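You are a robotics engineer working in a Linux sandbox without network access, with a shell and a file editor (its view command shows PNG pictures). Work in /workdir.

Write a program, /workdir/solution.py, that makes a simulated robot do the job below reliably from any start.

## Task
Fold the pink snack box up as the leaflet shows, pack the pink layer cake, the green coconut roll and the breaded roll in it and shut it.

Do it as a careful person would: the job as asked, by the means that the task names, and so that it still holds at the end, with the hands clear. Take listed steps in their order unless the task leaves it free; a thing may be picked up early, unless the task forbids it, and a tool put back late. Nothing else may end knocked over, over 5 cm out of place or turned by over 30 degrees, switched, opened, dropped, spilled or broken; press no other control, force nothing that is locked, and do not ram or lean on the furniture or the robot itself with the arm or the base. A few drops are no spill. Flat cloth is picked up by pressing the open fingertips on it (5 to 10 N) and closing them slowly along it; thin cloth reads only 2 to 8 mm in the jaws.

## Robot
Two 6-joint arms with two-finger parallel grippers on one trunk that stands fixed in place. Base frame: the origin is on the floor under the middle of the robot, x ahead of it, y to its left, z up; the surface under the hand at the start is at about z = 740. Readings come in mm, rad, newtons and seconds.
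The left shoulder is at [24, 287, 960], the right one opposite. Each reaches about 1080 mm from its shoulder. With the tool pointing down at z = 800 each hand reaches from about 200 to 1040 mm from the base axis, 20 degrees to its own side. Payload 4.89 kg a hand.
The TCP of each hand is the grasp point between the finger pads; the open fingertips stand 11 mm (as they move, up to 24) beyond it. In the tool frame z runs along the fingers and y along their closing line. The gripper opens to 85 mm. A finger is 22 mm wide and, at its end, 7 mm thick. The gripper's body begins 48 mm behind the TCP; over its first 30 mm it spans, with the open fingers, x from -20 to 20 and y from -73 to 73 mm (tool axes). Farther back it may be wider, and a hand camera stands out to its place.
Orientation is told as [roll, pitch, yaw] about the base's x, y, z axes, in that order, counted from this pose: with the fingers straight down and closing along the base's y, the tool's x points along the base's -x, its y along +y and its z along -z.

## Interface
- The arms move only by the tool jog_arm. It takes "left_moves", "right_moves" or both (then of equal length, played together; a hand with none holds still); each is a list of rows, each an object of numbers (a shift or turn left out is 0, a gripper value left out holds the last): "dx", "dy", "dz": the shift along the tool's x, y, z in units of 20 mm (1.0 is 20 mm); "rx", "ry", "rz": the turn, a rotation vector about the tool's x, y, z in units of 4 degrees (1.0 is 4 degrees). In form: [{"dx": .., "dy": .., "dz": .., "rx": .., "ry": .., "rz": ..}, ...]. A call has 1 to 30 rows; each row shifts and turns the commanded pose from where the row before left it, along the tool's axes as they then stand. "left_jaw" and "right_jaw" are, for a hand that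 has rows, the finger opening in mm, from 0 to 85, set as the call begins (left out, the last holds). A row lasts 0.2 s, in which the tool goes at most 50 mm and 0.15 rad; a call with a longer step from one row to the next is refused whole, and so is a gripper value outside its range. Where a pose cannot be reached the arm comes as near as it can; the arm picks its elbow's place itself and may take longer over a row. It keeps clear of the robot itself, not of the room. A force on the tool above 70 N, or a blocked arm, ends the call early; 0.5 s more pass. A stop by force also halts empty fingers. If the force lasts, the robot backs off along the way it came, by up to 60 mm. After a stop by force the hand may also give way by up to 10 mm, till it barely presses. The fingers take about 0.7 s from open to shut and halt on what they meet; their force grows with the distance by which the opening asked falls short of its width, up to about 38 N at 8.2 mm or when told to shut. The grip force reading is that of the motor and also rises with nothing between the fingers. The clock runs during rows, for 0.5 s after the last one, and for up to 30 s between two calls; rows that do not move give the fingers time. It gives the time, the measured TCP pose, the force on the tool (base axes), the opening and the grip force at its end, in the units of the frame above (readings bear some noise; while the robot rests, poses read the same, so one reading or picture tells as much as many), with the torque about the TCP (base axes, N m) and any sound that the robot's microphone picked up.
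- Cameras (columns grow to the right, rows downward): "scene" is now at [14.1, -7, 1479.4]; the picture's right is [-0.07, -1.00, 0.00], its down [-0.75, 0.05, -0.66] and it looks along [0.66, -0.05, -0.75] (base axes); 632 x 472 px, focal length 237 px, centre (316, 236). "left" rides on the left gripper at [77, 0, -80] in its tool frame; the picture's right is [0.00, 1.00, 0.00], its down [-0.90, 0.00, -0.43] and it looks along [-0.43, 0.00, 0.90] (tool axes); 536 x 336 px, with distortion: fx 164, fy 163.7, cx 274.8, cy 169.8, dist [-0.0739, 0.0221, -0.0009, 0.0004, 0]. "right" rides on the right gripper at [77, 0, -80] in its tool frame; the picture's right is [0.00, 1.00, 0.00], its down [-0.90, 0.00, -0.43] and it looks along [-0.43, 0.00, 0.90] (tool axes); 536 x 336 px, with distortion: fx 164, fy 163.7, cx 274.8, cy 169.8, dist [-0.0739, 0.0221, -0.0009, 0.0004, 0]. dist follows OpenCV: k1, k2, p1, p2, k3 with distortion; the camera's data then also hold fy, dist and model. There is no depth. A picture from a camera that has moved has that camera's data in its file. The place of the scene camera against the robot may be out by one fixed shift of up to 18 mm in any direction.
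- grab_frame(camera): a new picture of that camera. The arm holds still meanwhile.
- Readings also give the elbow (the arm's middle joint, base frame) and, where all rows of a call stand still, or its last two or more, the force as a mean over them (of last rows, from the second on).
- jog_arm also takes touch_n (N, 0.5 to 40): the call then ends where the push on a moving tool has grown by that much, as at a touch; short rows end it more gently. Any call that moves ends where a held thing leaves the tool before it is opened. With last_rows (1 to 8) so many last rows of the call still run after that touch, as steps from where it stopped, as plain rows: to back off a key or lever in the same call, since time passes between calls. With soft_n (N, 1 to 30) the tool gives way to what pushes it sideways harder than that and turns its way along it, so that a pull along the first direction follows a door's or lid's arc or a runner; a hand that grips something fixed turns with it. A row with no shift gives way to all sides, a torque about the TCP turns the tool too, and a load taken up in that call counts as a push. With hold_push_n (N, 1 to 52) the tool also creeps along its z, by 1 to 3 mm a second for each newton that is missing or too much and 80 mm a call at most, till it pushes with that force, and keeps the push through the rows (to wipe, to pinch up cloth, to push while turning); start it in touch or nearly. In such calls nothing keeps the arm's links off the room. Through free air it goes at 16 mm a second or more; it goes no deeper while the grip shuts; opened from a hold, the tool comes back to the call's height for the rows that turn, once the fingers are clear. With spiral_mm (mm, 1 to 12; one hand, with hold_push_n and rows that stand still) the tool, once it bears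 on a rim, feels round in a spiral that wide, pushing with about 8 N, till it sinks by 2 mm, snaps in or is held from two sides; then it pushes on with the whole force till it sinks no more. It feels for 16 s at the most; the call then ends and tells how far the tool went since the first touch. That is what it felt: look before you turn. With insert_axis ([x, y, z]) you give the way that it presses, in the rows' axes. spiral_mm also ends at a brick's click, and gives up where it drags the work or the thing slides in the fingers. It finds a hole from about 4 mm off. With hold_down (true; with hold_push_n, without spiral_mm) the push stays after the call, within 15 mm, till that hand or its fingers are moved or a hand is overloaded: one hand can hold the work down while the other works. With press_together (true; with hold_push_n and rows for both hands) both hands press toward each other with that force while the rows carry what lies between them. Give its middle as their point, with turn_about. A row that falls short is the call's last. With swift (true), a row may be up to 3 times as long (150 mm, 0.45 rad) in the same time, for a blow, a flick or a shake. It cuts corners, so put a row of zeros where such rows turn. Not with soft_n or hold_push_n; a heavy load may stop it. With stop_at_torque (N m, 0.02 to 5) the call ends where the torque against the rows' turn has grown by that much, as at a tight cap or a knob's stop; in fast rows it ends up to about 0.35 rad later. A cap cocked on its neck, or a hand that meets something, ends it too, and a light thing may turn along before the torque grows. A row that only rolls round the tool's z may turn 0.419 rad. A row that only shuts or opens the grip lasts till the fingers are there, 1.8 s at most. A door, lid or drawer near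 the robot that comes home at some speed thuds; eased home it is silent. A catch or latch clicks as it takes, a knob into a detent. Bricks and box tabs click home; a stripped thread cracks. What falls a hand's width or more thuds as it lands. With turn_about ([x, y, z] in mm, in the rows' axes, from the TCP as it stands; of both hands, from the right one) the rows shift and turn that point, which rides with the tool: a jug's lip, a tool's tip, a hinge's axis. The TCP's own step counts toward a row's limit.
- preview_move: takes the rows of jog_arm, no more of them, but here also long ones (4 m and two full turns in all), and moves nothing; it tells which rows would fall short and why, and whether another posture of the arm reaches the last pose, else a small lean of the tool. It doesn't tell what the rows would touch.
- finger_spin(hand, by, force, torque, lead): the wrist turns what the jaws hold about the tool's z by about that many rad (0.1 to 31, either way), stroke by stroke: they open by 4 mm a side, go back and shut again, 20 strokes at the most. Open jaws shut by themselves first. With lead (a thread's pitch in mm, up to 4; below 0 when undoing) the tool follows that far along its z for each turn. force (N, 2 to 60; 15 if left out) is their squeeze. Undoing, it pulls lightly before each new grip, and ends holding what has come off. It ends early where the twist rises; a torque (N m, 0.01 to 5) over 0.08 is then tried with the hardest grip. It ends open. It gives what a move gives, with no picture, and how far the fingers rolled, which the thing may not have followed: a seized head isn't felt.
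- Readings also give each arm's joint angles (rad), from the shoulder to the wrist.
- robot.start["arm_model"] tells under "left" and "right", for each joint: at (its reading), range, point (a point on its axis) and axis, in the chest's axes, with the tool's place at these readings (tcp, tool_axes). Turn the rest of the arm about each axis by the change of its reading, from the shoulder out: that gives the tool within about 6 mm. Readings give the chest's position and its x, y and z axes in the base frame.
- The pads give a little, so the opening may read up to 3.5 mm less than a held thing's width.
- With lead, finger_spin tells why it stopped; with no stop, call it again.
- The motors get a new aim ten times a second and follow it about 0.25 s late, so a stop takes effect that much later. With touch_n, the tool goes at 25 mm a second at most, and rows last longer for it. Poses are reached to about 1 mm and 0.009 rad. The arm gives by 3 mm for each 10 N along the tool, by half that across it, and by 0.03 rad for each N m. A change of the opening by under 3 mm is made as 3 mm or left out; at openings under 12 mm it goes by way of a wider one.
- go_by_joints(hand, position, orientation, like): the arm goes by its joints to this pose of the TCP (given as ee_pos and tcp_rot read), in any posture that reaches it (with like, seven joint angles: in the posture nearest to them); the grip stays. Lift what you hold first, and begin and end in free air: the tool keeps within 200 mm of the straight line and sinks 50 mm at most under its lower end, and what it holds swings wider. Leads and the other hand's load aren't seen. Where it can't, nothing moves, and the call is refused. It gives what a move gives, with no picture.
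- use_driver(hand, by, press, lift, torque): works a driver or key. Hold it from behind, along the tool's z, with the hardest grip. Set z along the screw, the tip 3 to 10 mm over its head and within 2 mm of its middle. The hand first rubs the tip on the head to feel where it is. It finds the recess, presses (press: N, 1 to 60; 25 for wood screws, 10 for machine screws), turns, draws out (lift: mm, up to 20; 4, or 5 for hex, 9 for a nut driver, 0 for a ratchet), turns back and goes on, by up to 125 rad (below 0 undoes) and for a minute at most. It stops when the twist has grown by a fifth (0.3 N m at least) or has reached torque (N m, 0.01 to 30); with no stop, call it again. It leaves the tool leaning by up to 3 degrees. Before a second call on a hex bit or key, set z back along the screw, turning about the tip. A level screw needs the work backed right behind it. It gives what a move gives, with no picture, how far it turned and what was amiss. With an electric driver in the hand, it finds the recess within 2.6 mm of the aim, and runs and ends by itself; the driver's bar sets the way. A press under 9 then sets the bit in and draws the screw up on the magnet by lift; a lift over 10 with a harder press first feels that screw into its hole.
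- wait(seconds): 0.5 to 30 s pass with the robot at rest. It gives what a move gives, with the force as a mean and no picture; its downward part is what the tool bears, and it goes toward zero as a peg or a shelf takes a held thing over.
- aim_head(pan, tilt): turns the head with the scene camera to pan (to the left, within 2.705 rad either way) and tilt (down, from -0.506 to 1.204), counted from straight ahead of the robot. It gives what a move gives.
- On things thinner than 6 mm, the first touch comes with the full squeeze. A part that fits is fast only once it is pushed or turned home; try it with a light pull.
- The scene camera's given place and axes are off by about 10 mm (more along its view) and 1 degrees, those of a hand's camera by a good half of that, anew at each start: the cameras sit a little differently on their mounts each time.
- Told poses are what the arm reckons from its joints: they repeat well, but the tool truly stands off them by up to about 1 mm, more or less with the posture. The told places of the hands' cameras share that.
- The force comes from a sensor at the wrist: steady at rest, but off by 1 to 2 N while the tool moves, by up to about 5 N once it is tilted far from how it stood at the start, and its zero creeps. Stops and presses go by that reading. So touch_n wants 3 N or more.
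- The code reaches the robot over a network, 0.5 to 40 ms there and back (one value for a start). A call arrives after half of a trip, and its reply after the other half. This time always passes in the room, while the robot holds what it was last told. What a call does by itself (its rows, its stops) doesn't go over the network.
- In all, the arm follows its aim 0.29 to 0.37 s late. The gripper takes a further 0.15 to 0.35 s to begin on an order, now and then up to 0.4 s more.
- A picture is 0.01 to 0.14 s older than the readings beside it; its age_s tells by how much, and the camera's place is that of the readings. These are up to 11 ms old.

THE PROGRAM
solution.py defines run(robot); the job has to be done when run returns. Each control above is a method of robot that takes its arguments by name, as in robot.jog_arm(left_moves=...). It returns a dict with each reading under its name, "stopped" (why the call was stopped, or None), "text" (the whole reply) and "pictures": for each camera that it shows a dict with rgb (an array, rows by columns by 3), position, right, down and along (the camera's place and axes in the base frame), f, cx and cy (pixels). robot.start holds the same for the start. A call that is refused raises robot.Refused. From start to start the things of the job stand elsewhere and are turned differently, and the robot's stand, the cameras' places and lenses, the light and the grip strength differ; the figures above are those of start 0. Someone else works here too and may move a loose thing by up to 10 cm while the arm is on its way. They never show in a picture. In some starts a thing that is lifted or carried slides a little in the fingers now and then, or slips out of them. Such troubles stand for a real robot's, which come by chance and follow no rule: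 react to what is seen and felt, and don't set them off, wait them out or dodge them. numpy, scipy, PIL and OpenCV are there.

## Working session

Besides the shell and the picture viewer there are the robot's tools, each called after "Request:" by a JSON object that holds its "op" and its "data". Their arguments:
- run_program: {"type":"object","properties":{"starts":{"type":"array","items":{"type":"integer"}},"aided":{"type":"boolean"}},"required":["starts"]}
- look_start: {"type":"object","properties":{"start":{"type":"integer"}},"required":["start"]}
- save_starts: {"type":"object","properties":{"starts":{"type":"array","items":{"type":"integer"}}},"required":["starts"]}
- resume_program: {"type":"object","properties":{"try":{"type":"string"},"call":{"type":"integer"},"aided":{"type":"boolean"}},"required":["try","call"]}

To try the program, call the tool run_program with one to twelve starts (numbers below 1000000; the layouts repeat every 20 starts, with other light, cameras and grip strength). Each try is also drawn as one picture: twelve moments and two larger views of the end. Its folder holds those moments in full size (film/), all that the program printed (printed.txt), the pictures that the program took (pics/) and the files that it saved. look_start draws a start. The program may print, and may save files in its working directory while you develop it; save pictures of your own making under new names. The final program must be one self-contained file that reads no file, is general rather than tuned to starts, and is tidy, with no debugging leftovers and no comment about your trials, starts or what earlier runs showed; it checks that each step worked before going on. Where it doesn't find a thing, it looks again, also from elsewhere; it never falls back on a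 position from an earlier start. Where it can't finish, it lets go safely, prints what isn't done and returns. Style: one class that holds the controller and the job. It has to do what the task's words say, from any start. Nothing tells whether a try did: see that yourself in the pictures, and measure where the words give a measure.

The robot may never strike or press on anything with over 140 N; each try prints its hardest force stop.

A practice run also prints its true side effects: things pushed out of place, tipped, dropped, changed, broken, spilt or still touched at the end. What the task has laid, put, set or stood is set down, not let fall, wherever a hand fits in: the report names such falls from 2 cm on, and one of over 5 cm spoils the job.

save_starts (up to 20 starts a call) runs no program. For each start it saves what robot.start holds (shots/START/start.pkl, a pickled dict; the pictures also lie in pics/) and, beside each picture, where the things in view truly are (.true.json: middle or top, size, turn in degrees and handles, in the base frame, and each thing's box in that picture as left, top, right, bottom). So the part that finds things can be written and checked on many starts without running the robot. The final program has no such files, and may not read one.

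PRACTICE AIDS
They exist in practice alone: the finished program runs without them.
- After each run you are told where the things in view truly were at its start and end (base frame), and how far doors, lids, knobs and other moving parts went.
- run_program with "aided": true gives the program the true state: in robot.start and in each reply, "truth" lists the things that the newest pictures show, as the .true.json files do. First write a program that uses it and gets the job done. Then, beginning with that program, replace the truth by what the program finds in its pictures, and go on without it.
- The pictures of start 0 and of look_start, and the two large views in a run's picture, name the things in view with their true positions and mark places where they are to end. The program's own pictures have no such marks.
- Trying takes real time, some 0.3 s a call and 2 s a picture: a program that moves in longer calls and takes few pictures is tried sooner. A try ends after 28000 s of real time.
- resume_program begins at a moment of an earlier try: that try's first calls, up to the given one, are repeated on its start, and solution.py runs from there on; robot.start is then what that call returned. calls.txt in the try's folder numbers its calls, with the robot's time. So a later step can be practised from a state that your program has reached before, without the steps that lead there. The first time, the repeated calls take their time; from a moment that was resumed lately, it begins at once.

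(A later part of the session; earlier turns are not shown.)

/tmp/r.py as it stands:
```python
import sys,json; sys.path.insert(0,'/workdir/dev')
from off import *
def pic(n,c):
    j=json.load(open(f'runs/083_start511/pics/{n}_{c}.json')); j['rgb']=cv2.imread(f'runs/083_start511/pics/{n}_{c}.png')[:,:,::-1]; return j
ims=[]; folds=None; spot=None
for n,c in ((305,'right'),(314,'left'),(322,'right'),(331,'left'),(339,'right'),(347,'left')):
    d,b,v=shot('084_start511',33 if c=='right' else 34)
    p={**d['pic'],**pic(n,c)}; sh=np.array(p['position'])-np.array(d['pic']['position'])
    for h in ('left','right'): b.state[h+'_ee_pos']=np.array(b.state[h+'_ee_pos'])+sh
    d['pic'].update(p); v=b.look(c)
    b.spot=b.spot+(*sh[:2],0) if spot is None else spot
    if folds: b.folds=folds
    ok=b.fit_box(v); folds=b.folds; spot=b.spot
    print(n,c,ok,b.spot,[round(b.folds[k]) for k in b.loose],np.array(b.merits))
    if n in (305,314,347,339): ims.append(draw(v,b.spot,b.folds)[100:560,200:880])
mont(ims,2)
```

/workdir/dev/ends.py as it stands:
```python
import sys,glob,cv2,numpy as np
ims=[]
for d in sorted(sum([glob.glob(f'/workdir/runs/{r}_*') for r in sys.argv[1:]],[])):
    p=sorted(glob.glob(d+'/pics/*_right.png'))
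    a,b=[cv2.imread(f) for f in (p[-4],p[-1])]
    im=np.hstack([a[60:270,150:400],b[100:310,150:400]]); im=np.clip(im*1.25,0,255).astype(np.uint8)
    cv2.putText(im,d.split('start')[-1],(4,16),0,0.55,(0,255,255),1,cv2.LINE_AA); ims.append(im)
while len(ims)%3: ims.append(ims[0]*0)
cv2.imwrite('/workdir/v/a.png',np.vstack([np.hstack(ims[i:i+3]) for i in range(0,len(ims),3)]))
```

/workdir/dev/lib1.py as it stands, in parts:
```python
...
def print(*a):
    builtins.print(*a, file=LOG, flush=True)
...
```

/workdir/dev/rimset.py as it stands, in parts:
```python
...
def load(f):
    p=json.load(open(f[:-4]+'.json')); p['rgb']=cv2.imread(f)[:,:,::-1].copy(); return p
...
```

```bash
cd /workdir && r=$(ls -d runs/*_start632 | tail -1 | cut -c6-8); echo run $r; cp solution.py dev/solution_$r.py && cp dev/core.py dev/core_$r.py && python dev/ends.py $r; for d in runs/${r}_*; do echo -n "${d: -3}: "; ls $d/pics/*.png | grep -v 000_ | sed -E 's/.*\/([0-9]+)_(.).*/\2/' | uniq -c | awk '{printf "%s%s ", $1, $2}'; echo; done
```

```text
run 095
600: 6l 18r 5l 4r 2l 24r 1l 2r 
603: 6l 18r 5l 4r 2l 27r 1l 2r 
605: 6l 18r 5l 4r 2l 27r 1l 2r 
606: 6l 18r 5l 4r 2l 24r 1l 2r 
609: 6l 18r 5l 4r 2l 24r 1l 2r 
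610: 6l 19r 5l 4r 2l 24r 1l 2r 
613: 6l 18r 5l 4r 2l 24r 1l 2r 
614: 6l 18r 5l 4r 2l 24r 1l 2r 
617: 6l 18r 5l 4r 2l 24r 1l 2r 
618: 6l 18r 5l 4r 2l 29r 1l 2r 
628: 6l 18r 5l 4r 2l 24r 1l 2r 
632: 6l 18r 5l 4r 2l 24r 1l 2r 
```

View /workdir/v/a.png

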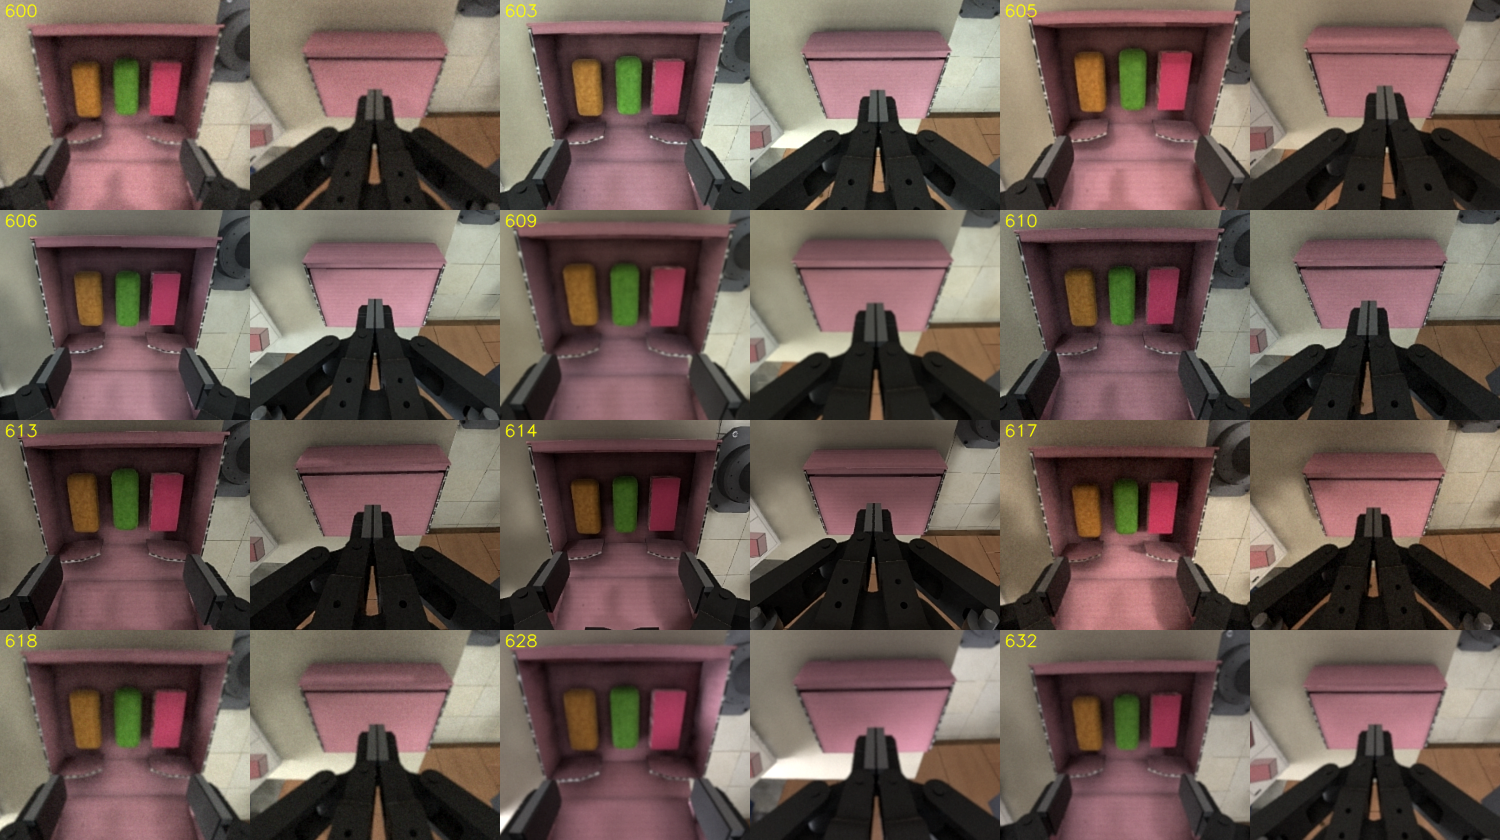

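```bash
cd /workdir && cmp solution.py dev/solution_095.py && echo same && wc solution.py && grep -n "open(\|import \|truth\|pickle\|imwrite\|\.save(" solution.py
```

```text
same
 1113  6567 54564 solution.py
10:from collections import namedtuple
11:from contextlib import suppress
13:import cv2
14:import numpy as np
15:from scipy.optimize import least_squares
16:from scipy.spatial.transform import Rotation
```

Request:
{"op": "run_program", "data": {"starts": [621,622,624,627,631,635,636,639]}}

```text
start 621: the program ran to its end; ended at 816 s after 429 calls; force stops 0; side effects: none; picture: runs/096_start621/film.png
truly, at the start (base frame, mm): pink snack box middle [669.0, 57.0, 741.0], turned 9.0 degrees; pink layer cake middle [567.0, -208.0, 754.0], turned -92.0 degrees; pink snack box inside top [669.0, 58.0, 743.0], turned 9.0 degrees; green coconut roll middle [642.0, -206.0, 755.0], turned -88.0 degrees; breaded roll middle [717.0, -204.0, 755.0], turned -84.0 degrees; square bamboo tray middle [638.0, -480.0, 751.0], turned -90.0 degrees; pink snack box left back ear middle [544.0, 129.0, 741.0], turned to 0.0 degrees (shut 90.0, open 0.0); pink snack box left side middle [559.0, 39.0, 741.0], turned to -0.0 degrees (shut 90.0, open 0.0); red tin middle [830.0, -530.0, 763.0], turned -90.0 degrees; pink snack box back wall middle [654.0, 147.0, 741.0], turned to -0.0 degrees (shut 90.0, open 0.0); pink snack box left lid wing middle [541.0, 219.0, 741.0], turned to 0.0 degrees (shut 90.0, open 0.0); pink snack box left front ear middle [573.0, -52.0, 741.0], turned to -0.0 degrees (shut 90.0, open 0.0); pink snack box lid middle [640.0, 233.0, 741.0], turned to -0.0 degrees (shut 90.0, open 0.0); pink snack box front wall middle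 [683.0, -34.0, 741.0], turned to -0.0 degrees (shut 90.0, open 0.0); steel cake dish middle [642.0, -206.0, 744.0], turned -88.0 degrees; sambal pot middle [565.0, -660.0, 753.0], turned -90.0 degrees
truly, at the end (base frame, mm): pink snack box wall top middle [599.0, 4.0, 791.0], turned to 92.9 degrees (shut 90.0, open 0.0); pink snack box front wall middle [599.0, 0.0, 767.0], turned to 89.4 degrees (shut 90.0, open 0.0); pink snack box lid flap middle [599.0, 12.0, 766.0], turned to 85.3 degrees (shut 90.0, open 0.0); steel cake dish middle [642.0, -206.0, 744.0], turned -88.0 degrees; pink snack box lid middle [599.0, 74.0, 789.0], turned to 94.4 degrees (shut 90.0, open 0.0); pink snack box left side middle [512.0, 66.0, 767.0], turned to 89.9 degrees (shut 90.0, open 0.0); pink snack box right side middle [685.0, 68.0, 767.0], turned to 89.9 degrees (shut 90.0, open 0.0); pink snack box back wall middle [598.0, 135.0, 767.0], turned to 87.8 degrees (shut 90.0, open 0.0); leaflet middle [924.0, 40.0, 873.0], turned -90.0 degrees; square bamboo tray middle [638.0, -480.0, 751.0], turned -90.0 degrees; carrier handle middle [880.0, -370.0, 748.0], turned -90.0 degrees
truly, parts that move: pink snack box left back ear turns from 90 (shut) to 0 (open) degrees: 0 at the start, -39.3 to 161.8 on the way, 91.1 at the end; pink snack box left side turns from 90 (shut) to 0 (open) degrees: -0 at the start, -0.1 to 149.4 on the way, 89.9 at the end; pink snack box back wall turns from 90 (shut) to 0 (open) degrees: -0 at the start, -0 to 90.7 on the way, 87.8 at the end; pink snack box left lid wing turns from 90 (shut) to 0 (open) degrees: 0 at the start, 0 to 157.8 on the way, 93 at the end; pink snack box left front ear turns from 90 (shut) to 0 (open) degrees: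 -0 at the start, -39.4 to 151.5 on the way, 89.6 at the end; pink snack box lid turns from 90 (shut) to 0 (open) degrees: -0 at the start, -0 to 94.4 on the way, 94.4 at the end; pink snack box front wall turns from 90 (shut) to 0 (open) degrees: -0 at the start, -0 to 90.5 on the way, 89.4 at the end; pink snack box right back ear turns from 90 (shut) to 0 (open) degrees: 0 at the start, -27.9 to 162.5 on the way, 91 at the end
The box is folded, packed and shut.

start 622: the program ran to its end; ended at 837 s after 416 calls; force stops 0; side effects: none; picture: runs/096_start622/film.png
truly, at the start (base frame, mm): pink snack box middle [656.0, 71.0, 741.0], turned -11.0 degrees; pink layer cake middle [575.0, -205.0, 754.0], turned -96.0 degrees; pink snack box inside top [656.0, 72.0, 743.0], turned -11.0 degrees; green coconut roll middle [650.0, -207.0, 755.0], turned -92.0 degrees; breaded roll middle [725.0, -209.0, 755.0], turned -88.0 degrees; pink snack box lid middle [689.0, 246.0, 741.0], turned to -0.0 degrees (shut 90.0, open 0.0); pink snack box back wall middle [673.0, 161.0, 741.0], turned to -0.0 degrees (shut 90.0, open 0.0); pink snack box right lid wing middle [789.0, 230.0, 741.0], turned to 0.0 degrees (shut 90.0, open 0.0); pink snack box right back ear middle [782.0, 139.0, 741.0], turned to 0.0 degrees (shut 90.0, open 0.0); pink snack box lid flap middle [705.0, 326.0, 741.0], turned to 0.0 degrees (shut 90.0, open 0.0); pink snack box left lid wing middle [591.0, 268.0, 741.0], turned to 0.0 degrees (shut 90.0, open 0.0); pink snack box left back ear middle [563.0, 181.0, 741.0], turned to 0.0 degrees (shut 90.0, open 0.0); square bamboo tray middle [638.0, -480.0, 751.0], turned -90.0 degrees; pink snack box right side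 middle [765.0, 50.0, 741.0], turned to -0.0 degrees (shut 90.0, open 0.0); steel cake dish middle [650.0, -207.0, 744.0], turned -92.0 degrees; leaflet middle [924.0, 40.0, 873.0], turned -90.0 degrees
truly, at the end (base frame, mm): pink snack box wall top middle [591.0, 4.0, 791.0], turned to 93.3 degrees (shut 90.0, open 0.0); pink snack box front wall middle [591.0, 1.0, 767.0], turned to 89.4 degrees (shut 90.0, open 0.0); pink snack box lid flap middle [592.0, 12.0, 770.0], turned to 86.9 degrees (shut 90.0, open 0.0); steel cake dish middle [650.0, -207.0, 744.0], turned -92.0 degrees; pink snack box lid middle [594.0, 75.0, 791.0], turned to 92.7 degrees (shut 90.0, open 0.0); pink snack box left side middle [507.0, 71.0, 767.0], turned to 89.9 degrees (shut 90.0, open 0.0); pink snack box right side middle [680.0, 64.0, 767.0], turned to 90.0 degrees (shut 90.0, open 0.0); leaflet middle [924.0, 40.0, 873.0], turned -90.0 degrees; square bamboo tray middle [638.0, -480.0, 751.0], turned -90.0 degrees
truly, parts that move: pink snack box lid turns from 90 (shut) to 0 (open) degrees: -0 at the start, -0 to 92.7 on the way, 92.7 at the end; pink snack box back wall turns from 90 (shut) to 0 (open) degrees: -0 at the start, -0 to 90.7 on the way, 87.4 at the end; pink snack box right lid wing turns from 90 (shut) to 0 (open) degrees: 0 at the start, 0 to 157.4 on the way, 92.6 at the end; pink snack box right back ear turns from 90 (shut) to 0 (open) degrees: 0 at the start, -27.9 to 162.9 on the way, 89.8 at the end; pink snack box lid flap turns from 90 (shut) to 0 (open) degrees: 0 at the start, -1.8 to 112.8 on the way, 86.9 at the end; pink snack box left lid wing turns from 90 (shut) to 0 (open) degrees: 0 at the start, 0 to 158 on the way, 92.9 at the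 end; pink snack box left back ear turns from 90 (shut) to 0 (open) degrees: 0 at the start, -44.1 to 162.5 on the way, 89.8 at the end; pink snack box right side turns from 90 (shut) to 0 (open) degrees: -0 at the start, -0 to 146.7 on the way, 90 at the end
The box is folded, packed and shut.

start 624: the program ran to its end; ended at 816 s after 421 calls; force stops 0; side effects: none; picture: runs/096_start624/film.png
truly, at the start (base frame, mm): pink snack box middle [656.0, 21.0, 741.0], turned 5.0 degrees; pink layer cake middle [720.0, -253.0, 754.0], turned 81.0 degrees; pink snack box inside top [656.0, 22.0, 743.0], turned 5.0 degrees; green coconut roll middle [645.0, -247.0, 755.0], turned 85.0 degrees; breaded roll middle [570.0, -240.0, 755.0], turned 89.0 degrees; pink snack box left back ear middle [537.0, 101.0, 741.0], turned to 0.0 degrees (shut 90.0, open 0.0); pink snack box left side middle [545.0, 10.0, 741.0], turned to -0.0 degrees (shut 90.0, open 0.0); pink snack box back wall middle [648.0, 112.0, 741.0], turned to -0.0 degrees (shut 90.0, open 0.0); pink snack box left lid wing middle [539.0, 192.0, 741.0], turned to 0.0 degrees (shut 90.0, open 0.0); pink snack box lid middle [640.0, 198.0, 741.0], turned to -0.0 degrees (shut 90.0, open 0.0); pink snack box left front ear middle [554.0, -82.0, 741.0], turned to -0.0 degrees (shut 90.0, open 0.0); pink snack box front wall middle [665.0, -71.0, 741.0], turned to -0.0 degrees (shut 90.0, open 0.0); pink snack box right back ear middle [759.0, 122.0, 741.0], turned to 0.0 degrees (shut 90.0, open 0.0); pink snack box lid flap middle [632.0, 280.0, 741.0], turned to 0.0 degrees (shut 90.0, open 0.0); pink snack box wall top middle [667.0, -99.0, 741.0], turned to -0.0 degrees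 (shut 90.0, open 0.0); pink snack box right side middle [768.0, 31.0, 741.0], turned to -0.0 degrees (shut 90.0, open 0.0)
truly, at the end (base frame, mm): pink snack box wall top middle [598.0, -37.0, 791.0], turned to 93.4 degrees (shut 90.0, open 0.0); pink snack box front wall middle [599.0, -40.0, 767.0], turned to 89.4 degrees (shut 90.0, open 0.0); pink snack box lid flap middle [598.0, -29.0, 772.0], turned to 87.5 degrees (shut 90.0, open 0.0); pink snack box inner wall middle [598.0, -33.0, 766.0], turned to 85.8 degrees (shut 90.0, open 0.0); steel cake dish middle [645.0, -247.0, 744.0], turned 85.0 degrees; pink snack box lid middle [597.0, 34.0, 792.0], turned to 92.1 degrees (shut 90.0, open 0.0); pink snack box left lid wing middle [516.0, 29.0, 773.0], turned to 92.1 degrees (shut 90.0, open 0.0); pink snack box left side middle [511.0, 25.0, 767.0], turned to 89.8 degrees (shut 90.0, open 0.0); pink snack box right side middle [684.0, 28.0, 767.0], turned to 89.9 degrees (shut 90.0, open 0.0); square bamboo tray middle [638.0, -480.0, 751.0], turned -90.0 degrees; leaflet middle [924.0, 40.0, 873.0], turned -90.0 degrees; carrier handle middle [881.0, -370.0, 748.0], turned -90.0 degrees
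truly, parts that move: pink snack box left back ear turns from 90 (shut) to 0 (open) degrees: 0 at the start, -34.3 to 163 on the way, 90.1 at the end; pink snack box left side turns from 90 (shut) to 0 (open) degrees: -0 at the start, -0 to 148.2 on the way, 89.8 at the end; pink snack box back wall turns from 90 (shut) to 0 (open) degrees: -0 at the start, -0 to 90.7 on the way, 87.5 at the end; pink snack box left lid wing turns from 90 (shut) to 0 (open) degrees: 0 at the start, 0 to 157 on the way, 92.1 at the end; pink snack box lid turns from 90 (shut) to 0 (open) degrees: -0 at the start, -0 to 92.1 on the way, 92.1 at the end; pink snack box left front ear turns from 90 (shut) to 0 (open) degrees: -0 at the start, -34.4 to 152.5 on the way, 89.6 at the end; pink snack box front wall turns from 90 (shut) to 0 (open) degrees: -0 at the start, -0 to 90.6 on the way, 89.4 at the end; pink snack box right back ear turns from 90 (shut) to 0 (open) degrees: 0 at the start, -27.9 to 162.1 on the way, 90 at the end
The box is folded, packed and shut.

start 627: the program ran to its end; ended at 834 s after 429 calls; force stops 0; side effects: none; picture: runs/096_start627/film.png
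truly, at the start (base frame, mm): pink snack box middle [654.0, -95.0, 741.0], turned 0.0 degrees; pink layer cake middle [757.0, -322.0, 754.0], turned 90.0 degrees; pink snack box inside top [654.0, -93.0, 743.0], turned 0.0 degrees; green coconut roll middle [682.0, -327.0, 755.0], turned 94.0 degrees; breaded roll middle [607.0, -332.0, 755.0], turned 98.0 degrees; pink snack box back wall middle [654.0, -3.0, 741.0], turned to -0.0 degrees (shut 90.0, open 0.0); pink snack box lid middle [654.0, 83.0, 741.0], turned to -0.0 degrees (shut 90.0, open 0.0); pink snack box left lid wing middle [553.0, 86.0, 741.0], turned to 0.0 degrees (shut 90.0, open 0.0); pink snack box left back ear middle [542.0, -4.0, 741.0], turned to 0.0 degrees (shut 90.0, open 0.0); pink snack box right lid wing middle [754.0, 86.0, 741.0], turned to 0.0 degrees (shut 90.0, open 0.0); pink snack box right back ear middle [765.0, -4.0, 741.0], turned to 0.0 degrees (shut 90.0, open 0.0); pink snack box lid flap middle [654.0, 165.0, 741.0], turned to 0.0 degrees (shut 90.0, open 0.0); pink snack box left side middle [542.0, -95.0, 741.0], turned to -0.0 degrees (shut 90.0, open 0.0); pink snack box right side middle [766.0, -95.0, 741.0], turned to -0.0 degrees (shut 90.0, open 0.0); pink snack box front wall middle [654.0, -187.0, 741.0], turned to -0.0 degrees (shut 90.0, open 0.0); leaflet middle [924.0, -60.0, 873.0], turned -90.0 degrees
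truly, at the end (base frame, mm): pink snack box wall top middle [593.0, -120.0, 791.0], turned to 93.5 degrees (shut 90.0, open 0.0); pink snack box front wall middle [593.0, -124.0, 767.0], turned to 89.4 degrees (shut 90.0, open 0.0); pink snack box inner wall middle [594.0, -116.0, 766.0], turned to 85.6 degrees (shut 90.0, open 0.0); pink snack box lid flap middle [594.0, -112.0, 767.0], turned to 85.8 degrees (shut 90.0, open 0.0); steel cake dish middle [682.0, -327.0, 744.0], turned 94.0 degrees; pink snack box lid middle [594.0, -50.0, 790.0], turned to 94.0 degrees (shut 90.0, open 0.0); pink snack box left side middle [508.0, -55.0, 767.0], turned to 89.9 degrees (shut 90.0, open 0.0); pink snack box right side middle [681.0, -58.0, 767.0], turned to 89.9 degrees (shut 90.0, open 0.0); pink snack box back wall middle [595.0, 11.0, 767.0], turned to 87.8 degrees (shut 90.0, open 0.0); leaflet middle [924.0, -60.0, 873.0], turned -90.0 degrees; square bamboo tray middle [638.0, -580.0, 751.0], turned -90.0 degrees; carrier handle middle [881.0, -470.0, 748.0], turned -90.0 degrees
truly, parts that move: pink snack box back wall turns from 90 (shut) to 0 (open) degrees: -0 at the start, -0 to 90.7 on the way, 87.8 at the end; pink snack box lid turns from 90 (shut) to 0 (open) degrees: -0 at the start, -0 to 94 on the way, 94 at the end; pink snack box left lid wing turns from 90 (shut) to 0 (open) degrees: 0 at the start, 0 to 156.8 on the way, 92.3 at the end; pink snack box left back ear turns from 90 (shut) to 0 (open) degrees: 0 at the start, -38 to 164.1 on the way, 91.9 at the end; pink snack box right lid wing turns from 90 (shut) to 0 (open) degrees: 0 at the start, 0 to 156.7 on the way, 92.3 at the end; pink snack box right back ear turns from 90 (shut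) to 0 (open) degrees: 0 at the start, -27.9 to 161.9 on the way, 91.9 at the end; pink snack box lid flap turns from 90 (shut) to 0 (open) degrees: 0 at the start, -2 to 111.3 on the way, 85.8 at the end; pink snack box left side turns from 90 (shut) to 0 (open) degrees: -0 at the start, -0.1 to 149.1 on the way, 89.9 at the end
The box is folded, packed and shut.

start 631: the program ran to its end; ended at 823 s after 432 calls; force stops 0; side effects: none; picture: runs/096_start631/film.png
truly, at the start (base frame, mm): pink snack box middle [668.0, 48.0, 741.0], turned -1.0 degrees; pink layer cake middle [594.0, -226.0, 754.0], turned -85.0 degrees; pink snack box inside top [668.0, 49.0, 743.0], turned -1.0 degrees; green coconut roll middle [669.0, -215.0, 755.0], turned -81.0 degrees; breaded roll middle [743.0, -203.0, 755.0], turned -77.0 degrees; pink snack box lid middle [670.0, 226.0, 741.0], turned to -0.0 degrees (shut 90.0, open 0.0); pink snack box back wall middle [669.0, 139.0, 741.0], turned to -0.0 degrees (shut 90.0, open 0.0); pink snack box left lid wing middle [569.0, 230.0, 741.0], turned to 0.0 degrees (shut 90.0, open 0.0); pink snack box lid flap middle [670.0, 308.0, 741.0], turned to 0.0 degrees (shut 90.0, open 0.0); pink snack box left back ear middle [557.0, 140.0, 741.0], turned to 0.0 degrees (shut 90.0, open 0.0); pink snack box right lid wing middle [770.0, 228.0, 741.0], turned to 0.0 degrees (shut 90.0, open 0.0); pink snack box right back ear middle [780.0, 138.0, 741.0], turned to 0.0 degrees (shut 90.0, open 0.0); square bamboo tray middle [638.0, -480.0, 751.0], turned -90.0 degrees; pink snack box left side middle [556.0, 49.0, 741.0], turned to -0.0 degrees (shut 90.0, open 0.0); pink snack box right side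 middle [779.0, 47.0, 741.0], turned to -0.0 degrees (shut 90.0, open 0.0); steel cake dish middle [669.0, -215.0, 744.0], turned -81.0 degrees
truly, at the end (base frame, mm): pink snack box wall top middle [604.0, -2.0, 791.0], turned to 93.1 degrees (shut 90.0, open 0.0); pink snack box front wall middle [604.0, -6.0, 767.0], turned to 89.4 degrees (shut 90.0, open 0.0); pink snack box inner wall middle [604.0, 1.0, 766.0], turned to 86.1 degrees (shut 90.0, open 0.0); pink snack box lid flap middle [604.0, 6.0, 769.0], turned to 86.4 degrees (shut 90.0, open 0.0); steel cake dish middle [669.0, -215.0, 744.0], turned -81.0 degrees; pink snack box lid middle [602.0, 68.0, 790.0], turned to 93.3 degrees (shut 90.0, open 0.0); pink snack box left side middle [515.0, 58.0, 767.0], turned to 90.0 degrees (shut 90.0, open 0.0); pink snack box right side middle [688.0, 64.0, 767.0], turned to 90.0 degrees (shut 90.0, open 0.0); pink snack box back wall middle [599.0, 129.0, 767.0], turned to 87.6 degrees (shut 90.0, open 0.0); leaflet middle [924.0, 40.0, 873.0], turned -90.0 degrees; square bamboo tray middle [638.0, -480.0, 751.0], turned -90.0 degrees; carrier handle middle [881.0, -370.0, 748.0], turned -90.0 degrees
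truly, parts that move: pink snack box lid turns from 90 (shut) to 0 (open) degrees: -0 at the start, -0 to 93.3 on the way, 93.3 at the end; pink snack box back wall turns from 90 (shut) to 0 (open) degrees: -0 at the start, -0 to 90.7 on the way, 87.6 at the end; pink snack box left lid wing turns from 90 (shut) to 0 (open) degrees: 0 at the start, 0 to 155.4 on the way, 91.6 at the end; pink snack box lid flap turns from 90 (shut) to 0 (open) degrees: 0 at the start, -1.9 to 112.3 on the way, 86.4 at the end; pink snack box left back ear turns from 90 (shut) to 0 (open) degrees: 0 at the start, -28.1 to 162.9 on the way, 90.2 at the end; pink snack box right lid wing turns from 90 (shut) to 0 (open) degrees: 0 at the start, 0 to 156 on the way, 91.9 at the end; pink snack box right back ear turns from 90 (shut) to 0 (open) degrees: 0 at the start, -27.9 to 162.3 on the way, 90.2 at the end; pink snack box left side turns from 90 (shut) to 0 (open) degrees: -0 at the start, -0 to 146.8 on the way, 90 at the end
The box is folded, packed and shut.

start 635: the program ran to its end; ended at 817 s after 425 calls; force stops 0; side effects: none; picture: runs/096_start635/film.png
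truly, at the start (base frame, mm): pink snack box middle [673.0, -37.0, 741.0], turned -5.0 degrees; pink layer cake middle [617.0, -308.0, 754.0], turned -93.0 degrees; pink snack box inside top [673.0, -35.0, 743.0], turned -5.0 degrees; green coconut roll middle [692.0, -307.0, 755.0], turned -89.0 degrees; breaded roll middle [767.0, -305.0, 755.0], turned -85.0 degrees; square bamboo tray middle [688.0, -580.0, 751.0], turned -90.0 degrees; steel cake dish middle [692.0, -307.0, 744.0], turned -89.0 degrees; pink snack box left back ear middle [570.0, 64.0, 741.0], turned to 0.0 degrees (shut 90.0, open 0.0); pink snack box left side middle [562.0, -27.0, 741.0], turned to -0.0 degrees (shut 90.0, open 0.0); sambal pot middle [615.0, -760.0, 753.0], turned -90.0 degrees; pink snack box left lid wing middle [589.0, 152.0, 741.0], turned to 0.0 degrees (shut 90.0, open 0.0); pink snack box back wall middle [681.0, 55.0, 741.0], turned to -0.0 degrees (shut 90.0, open 0.0); pink snack box left front ear middle [554.0, -119.0, 741.0], turned to -0.0 degrees (shut 90.0, open 0.0); pink snack box lid middle [689.0, 141.0, 741.0], turned to -0.0 degrees (shut 90.0, open 0.0); pink snack box front wall middle [665.0, -128.0, 741.0], turned to -0.0 degrees (shut 90.0, open 0.0); red tin middle [880.0, -630.0, 763.0], turned -90.0 degrees
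truly, at the end (base frame, mm): pink snack box wall top middle [650.0, -95.0, 791.0], turned to 93.3 degrees (shut 90.0, open 0.0); pink snack box front wall middle [650.0, -99.0, 767.0], turned to 89.4 degrees (shut 90.0, open 0.0); pink snack box inner wall middle [650.0, -92.0, 766.0], turned to 85.8 degrees (shut 90.0, open 0.0); pink snack box lid flap middle [650.0, -87.0, 769.0], turned to 86.5 degrees (shut 90.0, open 0.0); steel cake dish middle [692.0, -307.0, 744.0], turned -89.0 degrees; pink snack box lid middle [650.0, -25.0, 791.0], turned to 93.1 degrees (shut 90.0, open 0.0); pink snack box left side middle [563.0, -33.0, 767.0], turned to 90.1 degrees (shut 90.0, open 0.0); pink snack box right side middle [736.0, -31.0, 767.0], turned to 90.0 degrees (shut 90.0, open 0.0); pink snack box back wall middle [649.0, 36.0, 767.0], turned to 87.6 degrees (shut 90.0, open 0.0); leaflet middle [969.0, -51.0, 873.0], turned -91.0 degrees; square bamboo tray middle [688.0, -580.0, 751.0], turned -90.0 degrees; carrier handle middle [931.0, -470.0, 748.0], turned -90.0 degrees
truly, parts that move: pink snack box left back ear turns from 90 (shut) to 0 (open) degrees: 0 at the start, -41.5 to 162.3 on the way, 90.3 at the end; pink snack box left side turns from 90 (shut) to 0 (open) degrees: -0 at the start, -0.1 to 149.9 on the way, 90.1 at the end; pink snack box left lid wing turns from 90 (shut) to 0 (open) degrees: 0 at the start, 0 to 156.7 on the way, 92.2 at the end; pink snack box back wall turns from 90 (shut) to 0 (open) degrees: -0 at the start, -0 to 90.7 on the way, 87.6 at the end; pink snack box left front ear turns from 90 (shut) to 0 (open) degrees: -0 at the start, -41.6 to 158.1 on the way, 89.6 at the end; pink snack box lid turns from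 90 (shut) to 0 (open) degrees: -0 at the start, -0 to 93.1 on the way, 93.1 at the end; pink snack box front wall turns from 90 (shut) to 0 (open) degrees: -0 at the start, -0 to 90.6 on the way, 89.4 at the end; pink snack box lid flap turns from 90 (shut) to 0 (open) degrees: 0 at the start, -2 to 111.1 on the way, 86.5 at the end
The box is folded, packed and shut.

start 636: the program ran to its end; ended at 873 s after 441 calls; force stops 0; side effects: none; picture: runs/096_start636/film.png
truly, at the start (base frame, mm): pink snack box middle [618.0, 28.0, 741.0], turned -20.0 degrees; pink layer cake middle [605.0, -233.0, 754.0], turned -93.0 degrees; pink snack box inside top [618.0, 30.0, 743.0], turned -20.0 degrees; green coconut roll middle [680.0, -231.0, 755.0], turned -89.0 degrees; breaded roll middle [755.0, -229.0, 755.0], turned -85.0 degrees; square bamboo tray middle [638.0, -480.0, 751.0], turned -90.0 degrees; steel cake dish middle [680.0, -231.0, 744.0], turned -89.0 degrees; pink snack box left back ear middle [545.0, 152.0, 741.0], turned to 0.0 degrees (shut 90.0, open 0.0); pink snack box left side middle [513.0, 67.0, 741.0], turned to -0.0 degrees (shut 90.0, open 0.0); pink snack box left lid wing middle [586.0, 233.0, 741.0], turned to 0.0 degrees (shut 90.0, open 0.0); pink snack box back wall middle [649.0, 114.0, 741.0], turned to -0.0 degrees (shut 90.0, open 0.0); red tin middle [830.0, -530.0, 763.0], turned -90.0 degrees; pink snack box lid middle [679.0, 195.0, 741.0], turned to -0.0 degrees (shut 90.0, open 0.0); carrier handle middle [881.0, -370.0, 748.0], turned -90.0 degrees; pink snack box left front ear middle [481.0, -20.0, 741.0], turned to -0.0 degrees (shut 90.0, open 0.0); pink snack box lid flap middle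 [708.0, 272.0, 741.0], turned to 0.0 degrees (shut 90.0, open 0.0)
truly, at the end (base frame, mm): pink snack box wall top middle [591.0, -21.0, 791.0], turned to 93.8 degrees (shut 90.0, open 0.0); pink snack box front wall middle [591.0, -24.0, 767.0], turned to 89.4 degrees (shut 90.0, open 0.0); pink snack box lid flap middle [591.0, -13.0, 770.0], turned to 87.0 degrees (shut 90.0, open 0.0); steel cake dish middle [680.0, -231.0, 744.0], turned -89.0 degrees; pink snack box lid middle [594.0, 49.0, 791.0], turned to 92.8 degrees (shut 90.0, open 0.0); pink snack box left side middle [507.0, 46.0, 767.0], turned to 89.9 degrees (shut 90.0, open 0.0); pink snack box right side middle [680.0, 39.0, 767.0], turned to 90.0 degrees (shut 90.0, open 0.0); leaflet middle [924.0, 40.0, 873.0], turned -90.0 degrees; square bamboo tray middle [638.0, -480.0, 751.0], turned -90.0 degrees; carrier handle middle [881.0, -370.0, 748.0], turned -90.0 degrees
truly, parts that move: pink snack box left back ear turns from 90 (shut) to 0 (open) degrees: 0 at the start, -39 to 162.4 on the way, 92.5 at the end; pink snack box left side turns from 90 (shut) to 0 (open) degrees: -0 at the start, -0.1 to 149.3 on the way, 89.9 at the end; pink snack box left lid wing turns from 90 (shut) to 0 (open) degrees: 0 at the start, 0 to 158.4 on the way, 93.3 at the end; pink snack box back wall turns from 90 (shut) to 0 (open) degrees: -0 at the start, -0 to 90.7 on the way, 87.8 at the end; pink snack box lid turns from 90 (shut) to 0 (open) degrees: -0 at the start, -0 to 92.8 on the way, 92.8 at the end; pink snack box left front ear turns from 90 (shut) to 0 (open) degrees: -0 at the start, -39.1 to 154 on the way, 89.6 at the end; pink snack box lid flap turns from 90 (shut) to 0 (open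) degrees: 0 at the start, -1.8 to 112.2 on the way, 87 at the end; pink snack box right back ear turns from 90 (shut) to 0 (open) degrees: 0 at the start, -31.6 to 162.4 on the way, 92.4 at the end
The box is folded, packed and shut.

start 639: the program ran to its end; ended at 824 s after 420 calls; force stops 0; side effects: none; picture: runs/096_start639/film.png
truly, at the start (base frame, mm): pink snack box middle [595.0, 20.0, 741.0], turned 2.0 degrees; pink layer cake middle [575.0, -220.0, 754.0], turned -97.0 degrees; pink snack box inside top [595.0, 21.0, 743.0], turned 2.0 degrees; green coconut roll middle [650.0, -224.0, 755.0], turned -93.0 degrees; breaded roll middle [725.0, -228.0, 755.0], turned -89.0 degrees; steel cake dish middle [650.0, -224.0, 744.0], turned -93.0 degrees; square bamboo tray middle [638.0, -480.0, 751.0], turned -90.0 degrees; pink snack box inner wall middle [601.0, -128.0, 741.0], turned to -0.0 degrees (shut 90.0, open 0.0); pink snack box wall top middle [600.0, -100.0, 741.0], turned to -0.0 degrees (shut 90.0, open 0.0); pink snack box back wall middle [591.0, 111.0, 741.0], turned to -0.0 degrees (shut 90.0, open 0.0); pink snack box left back ear middle [480.0, 106.0, 741.0], turned to 0.0 degrees (shut 90.0, open 0.0); pink snack box lid middle [588.0, 198.0, 741.0], turned to -0.0 degrees (shut 90.0, open 0.0); pink snack box left lid wing middle [487.0, 196.0, 741.0], turned to 0.0 degrees (shut 90.0, open 0.0); pink snack box front wall middle [599.0, -72.0, 741.0], turned to -0.0 degrees (shut 90.0, open 0.0); pink snack box left side middle [483.0, 15.0, 741.0], turned to -0.0 degrees (shut 90.0, open 0.0); pink snack box right front ear middle [710.0, -68.0, 741.0], turned to -0.0 degrees (shut 90.0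, open 0.0)
truly, at the end (base frame, mm): pink snack box wall top middle [586.0, -18.0, 791.0], turned to 93.0 degrees (shut 90.0, open 0.0); pink snack box front wall middle [586.0, -21.0, 767.0], turned to 89.4 degrees (shut 90.0, open 0.0); pink snack box lid flap middle [587.0, -10.0, 771.0], turned to 87.3 degrees (shut 90.0, open 0.0); steel cake dish middle [650.0, -224.0, 744.0], turned -93.0 degrees; pink snack box lid middle [588.0, 52.0, 792.0], turned to 92.3 degrees (shut 90.0, open 0.0); pink snack box left lid wing middle [507.0, 51.0, 773.0], turned to 92.5 degrees (shut 90.0, open 0.0); pink snack box left side middle [501.0, 48.0, 767.0], turned to 89.9 degrees (shut 90.0, open 0.0); pink snack box right side middle [674.0, 43.0, 767.0], turned to 89.8 degrees (shut 90.0, open 0.0); leaflet middle [924.0, 40.0, 873.0], turned -90.0 degrees; square bamboo tray middle [638.0, -480.0, 751.0], turned -90.0 degrees; carrier handle middle [881.0, -370.0, 748.0], turned -90.0 degrees
truly, parts that move: pink snack box inner wall turns from 90 (shut) to 0 (open) degrees: -0 at the start, -0.7 to 109.6 on the way, 86.1 at the end; pink snack box wall top turns from 90 (shut) to 0 (open) degrees: -0 at the start, -1.1 to 98.2 on the way, 93 at the end; pink snack box back wall turns from 90 (shut) to 0 (open) degrees: -0 at the start, -0 to 90.7 on the way, 87.6 at the end; pink snack box left back ear turns from 90 (shut) to 0 (open) degrees: 0 at the start, -43.7 to 162 on the way, 90.8 at the end; pink snack box lid turns from 90 (shut) to 0 (open) degrees: -0 at the start, -0 to 92.3 on the way, 92.3 at the end; pink snack box left lid wing turns from 90 (shut) to 0 (open) degrees: 0 at the start, 0 to 157 on the way, 92.5 at the end; pink snack box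 front wall turns from 90 (shut) to 0 (open) degrees: -0 at the start, -0 to 90.5 on the way, 89.4 at the end; pink snack box left side turns from 90 (shut) to 0 (open) degrees: -0 at the start, -0.2 to 150.5 on the way, 89.9 at the end
The box is folded, packed and shut.
```

```bash
cd /workdir && cat dev/ends.py && python dev/ends.py 096 && for d in runs/096_*; do echo "$d: $(cat $d/printed.txt | tr '\n' '|')"; done
```

```text
import sys,glob,cv2,numpy as np
ims=[]
for d in sorted(sum([glob.glob(f'/workdir/runs/{r}_*') for r in sys.argv[1:]],[])):
    p=sorted(glob.glob(d+'/pics/*_right.png'))
    a,b=[cv2.imread(f) for f in (p[-4],p[-1])]
    im=np.hstack([a[60:270,150:400],b[100:310,150:400]]); im=np.clip(im*1.25,0,255).astype(np.uint8)
    cv2.putText(im,d.split('start')[-1],(4,16),0,0.55,(0,255,255),1,cv2.LINE_AA); ims.append(im)
while len(ims)%3: ims.append(ims[0]*0)
cv2.imwrite('/workdir/v/a.png',np.vstack([np.hstack(ims[i:i+3]) for i in range(0,len(ims),3)]))
runs/096_start621: The box is folded, packed and shut.|
runs/096_start622: The box is folded, packed and shut.|
runs/096_start624: The box is folded, packed and shut.|
runs/096_start627: The box is folded, packed and shut.|
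runs/096_start631: The box is folded, packed and shut.|
runs/096_start635: The box is folded, packed and shut.|
runs/096_start636: The box is folded, packed and shut.|
runs/096_start639: The box is folded, packed and shut.|
```

View /workdir/runs/096_start636/film.png

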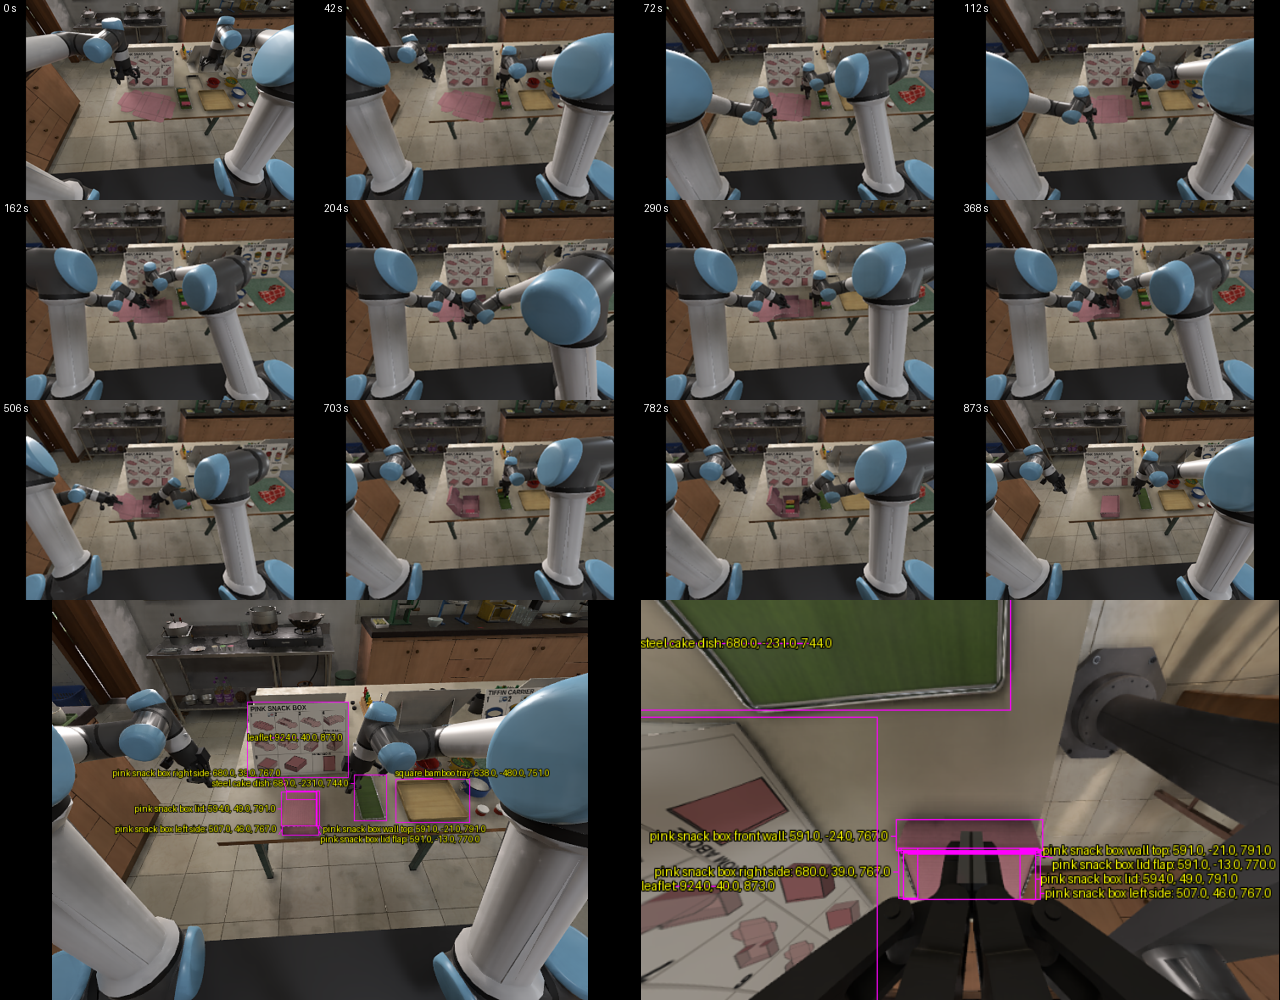

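View /workdir/v/a.png

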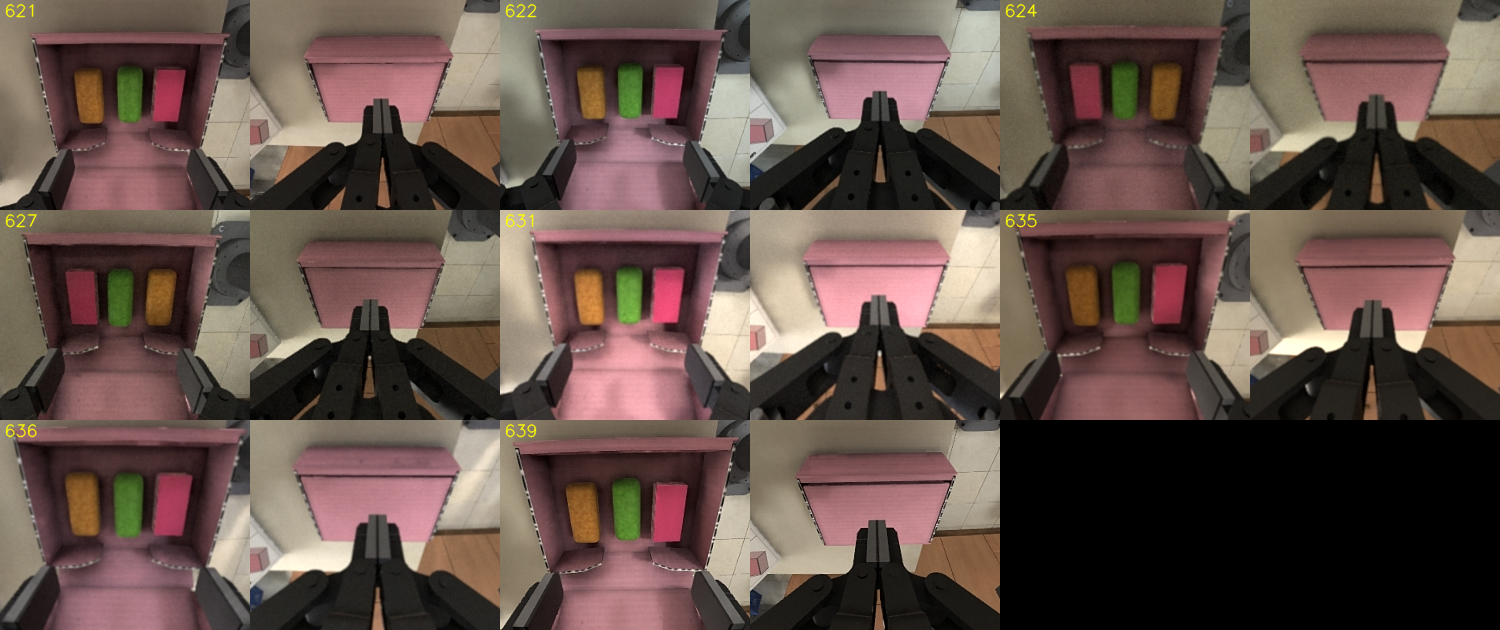

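```bash
cd /workdir && ls runs/096_start635 && grep -il "stopp" runs/09[56]_*/calls.txt; head -c 600 runs/096_start635/calls.txt; echo; grep -h -i "leaflet" shots/15/pics/*.true.json shots/15/*.true.json 2>/dev/null | head -c 600; echo; python - <<'E'
import json,glob
for s in (15,):
    for f in glob.glob(f'/workdir/shots/{s}/**/*.true.json',recursive=True):
        d=json.load(open(f))
        items=d if isinstance(d,list) else d.get('things',d)
        for t in items:
            if 'leaflet' in json.dumps(t): print(f,t)
E
```

```text
calls.txt
film
film.png
pics
printed.txt
solution.py
1 1.4 s jog_arm
2 1.5 s grab_frame
3 4.8 s jog_arm
4 8.3 s jog_arm
5 8.3 s grab_frame
6 11.8 s jog_arm
7 11.8 s grab_frame
8 14.6 s jog_arm
9 14.7 s grab_frame
10 17.5 s jog_arm
11 17.5 s grab_frame
12 18.7 s jog_arm
13 21.1 s jog_arm
14 21.1 s grab_frame
15 22.0 s jog_arm
16 25.5 s jog_arm
17 28.2 s jog_arm
18 28.2 s grab_frame
19 32.5 s jog_arm
20 32.5 s grab_frame
21 35.4 s jog_arm
22 35.4 s grab_frame
23 38.2 s jog_arm
24 38.3 s grab_frame
25 41.9 s jog_arm
26 41.9 s grab_frame
27 43.4 s jog_arm
28 43.4 s grab_frame
29 44.8 s jog_arm
30 44.8 s grab_frame
31 46.2 s jog_arm
32 47.8 s jog_arm
```

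```bash
cd /workdir && ls shots | head -30; ls shots/15 shots/15/pics 2>/dev/null; grep -l leaflet -r shots --include=*.true.json | head -40; ls runs/096_start635/pics | wc -l; ls runs/096_start635/pics | grep scene; ls runs/096_start635/film; ls -d runs/*start*15 runs/*start*35 runs/*start*55 2>/dev/null
```

```text
0
1
10
11
12
13
14
15
16
17
18
19
2
20
21
22
23
24
25
26
27
28
29
3
30
31
32
33
34
35
shots/15:
pics
start.pkl

shots/15/pics:
000_left.json
000_left.png
000_left.true.json
000_right.json
000_right.png
000_right.true.json
000_scene.json
000_scene.png
000_scene.true.json
shots/11/pics/000_scene.true.json
shots/11/pics/000_right.true.json
shots/11/pics/000_left.true.json
shots/31/pics/000_scene.true.json
shots/31/pics/000_right.true.json
shots/31/pics/000_left.true.json
shots/4/pics/000_scene.true.json
shots/4/pics/000_right.true.json
shots/4/pics/000_left.true.json
130
000_scene.json
000_scene.png
00_0s.png
01_28s.png
02_71s.png
03_98s.png
04_151s.png
05_191s.png
06_269s.png
07_333s.png
08_462s.png
09_574s.png
10_748s.png
11_817s.png
runs/059_start15
runs/060_start15
runs/061_start15
runs/068_start215
runs/075_start415
runs/081_start435
runs/083_start515
runs/089_start615
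runs/096_start635
```

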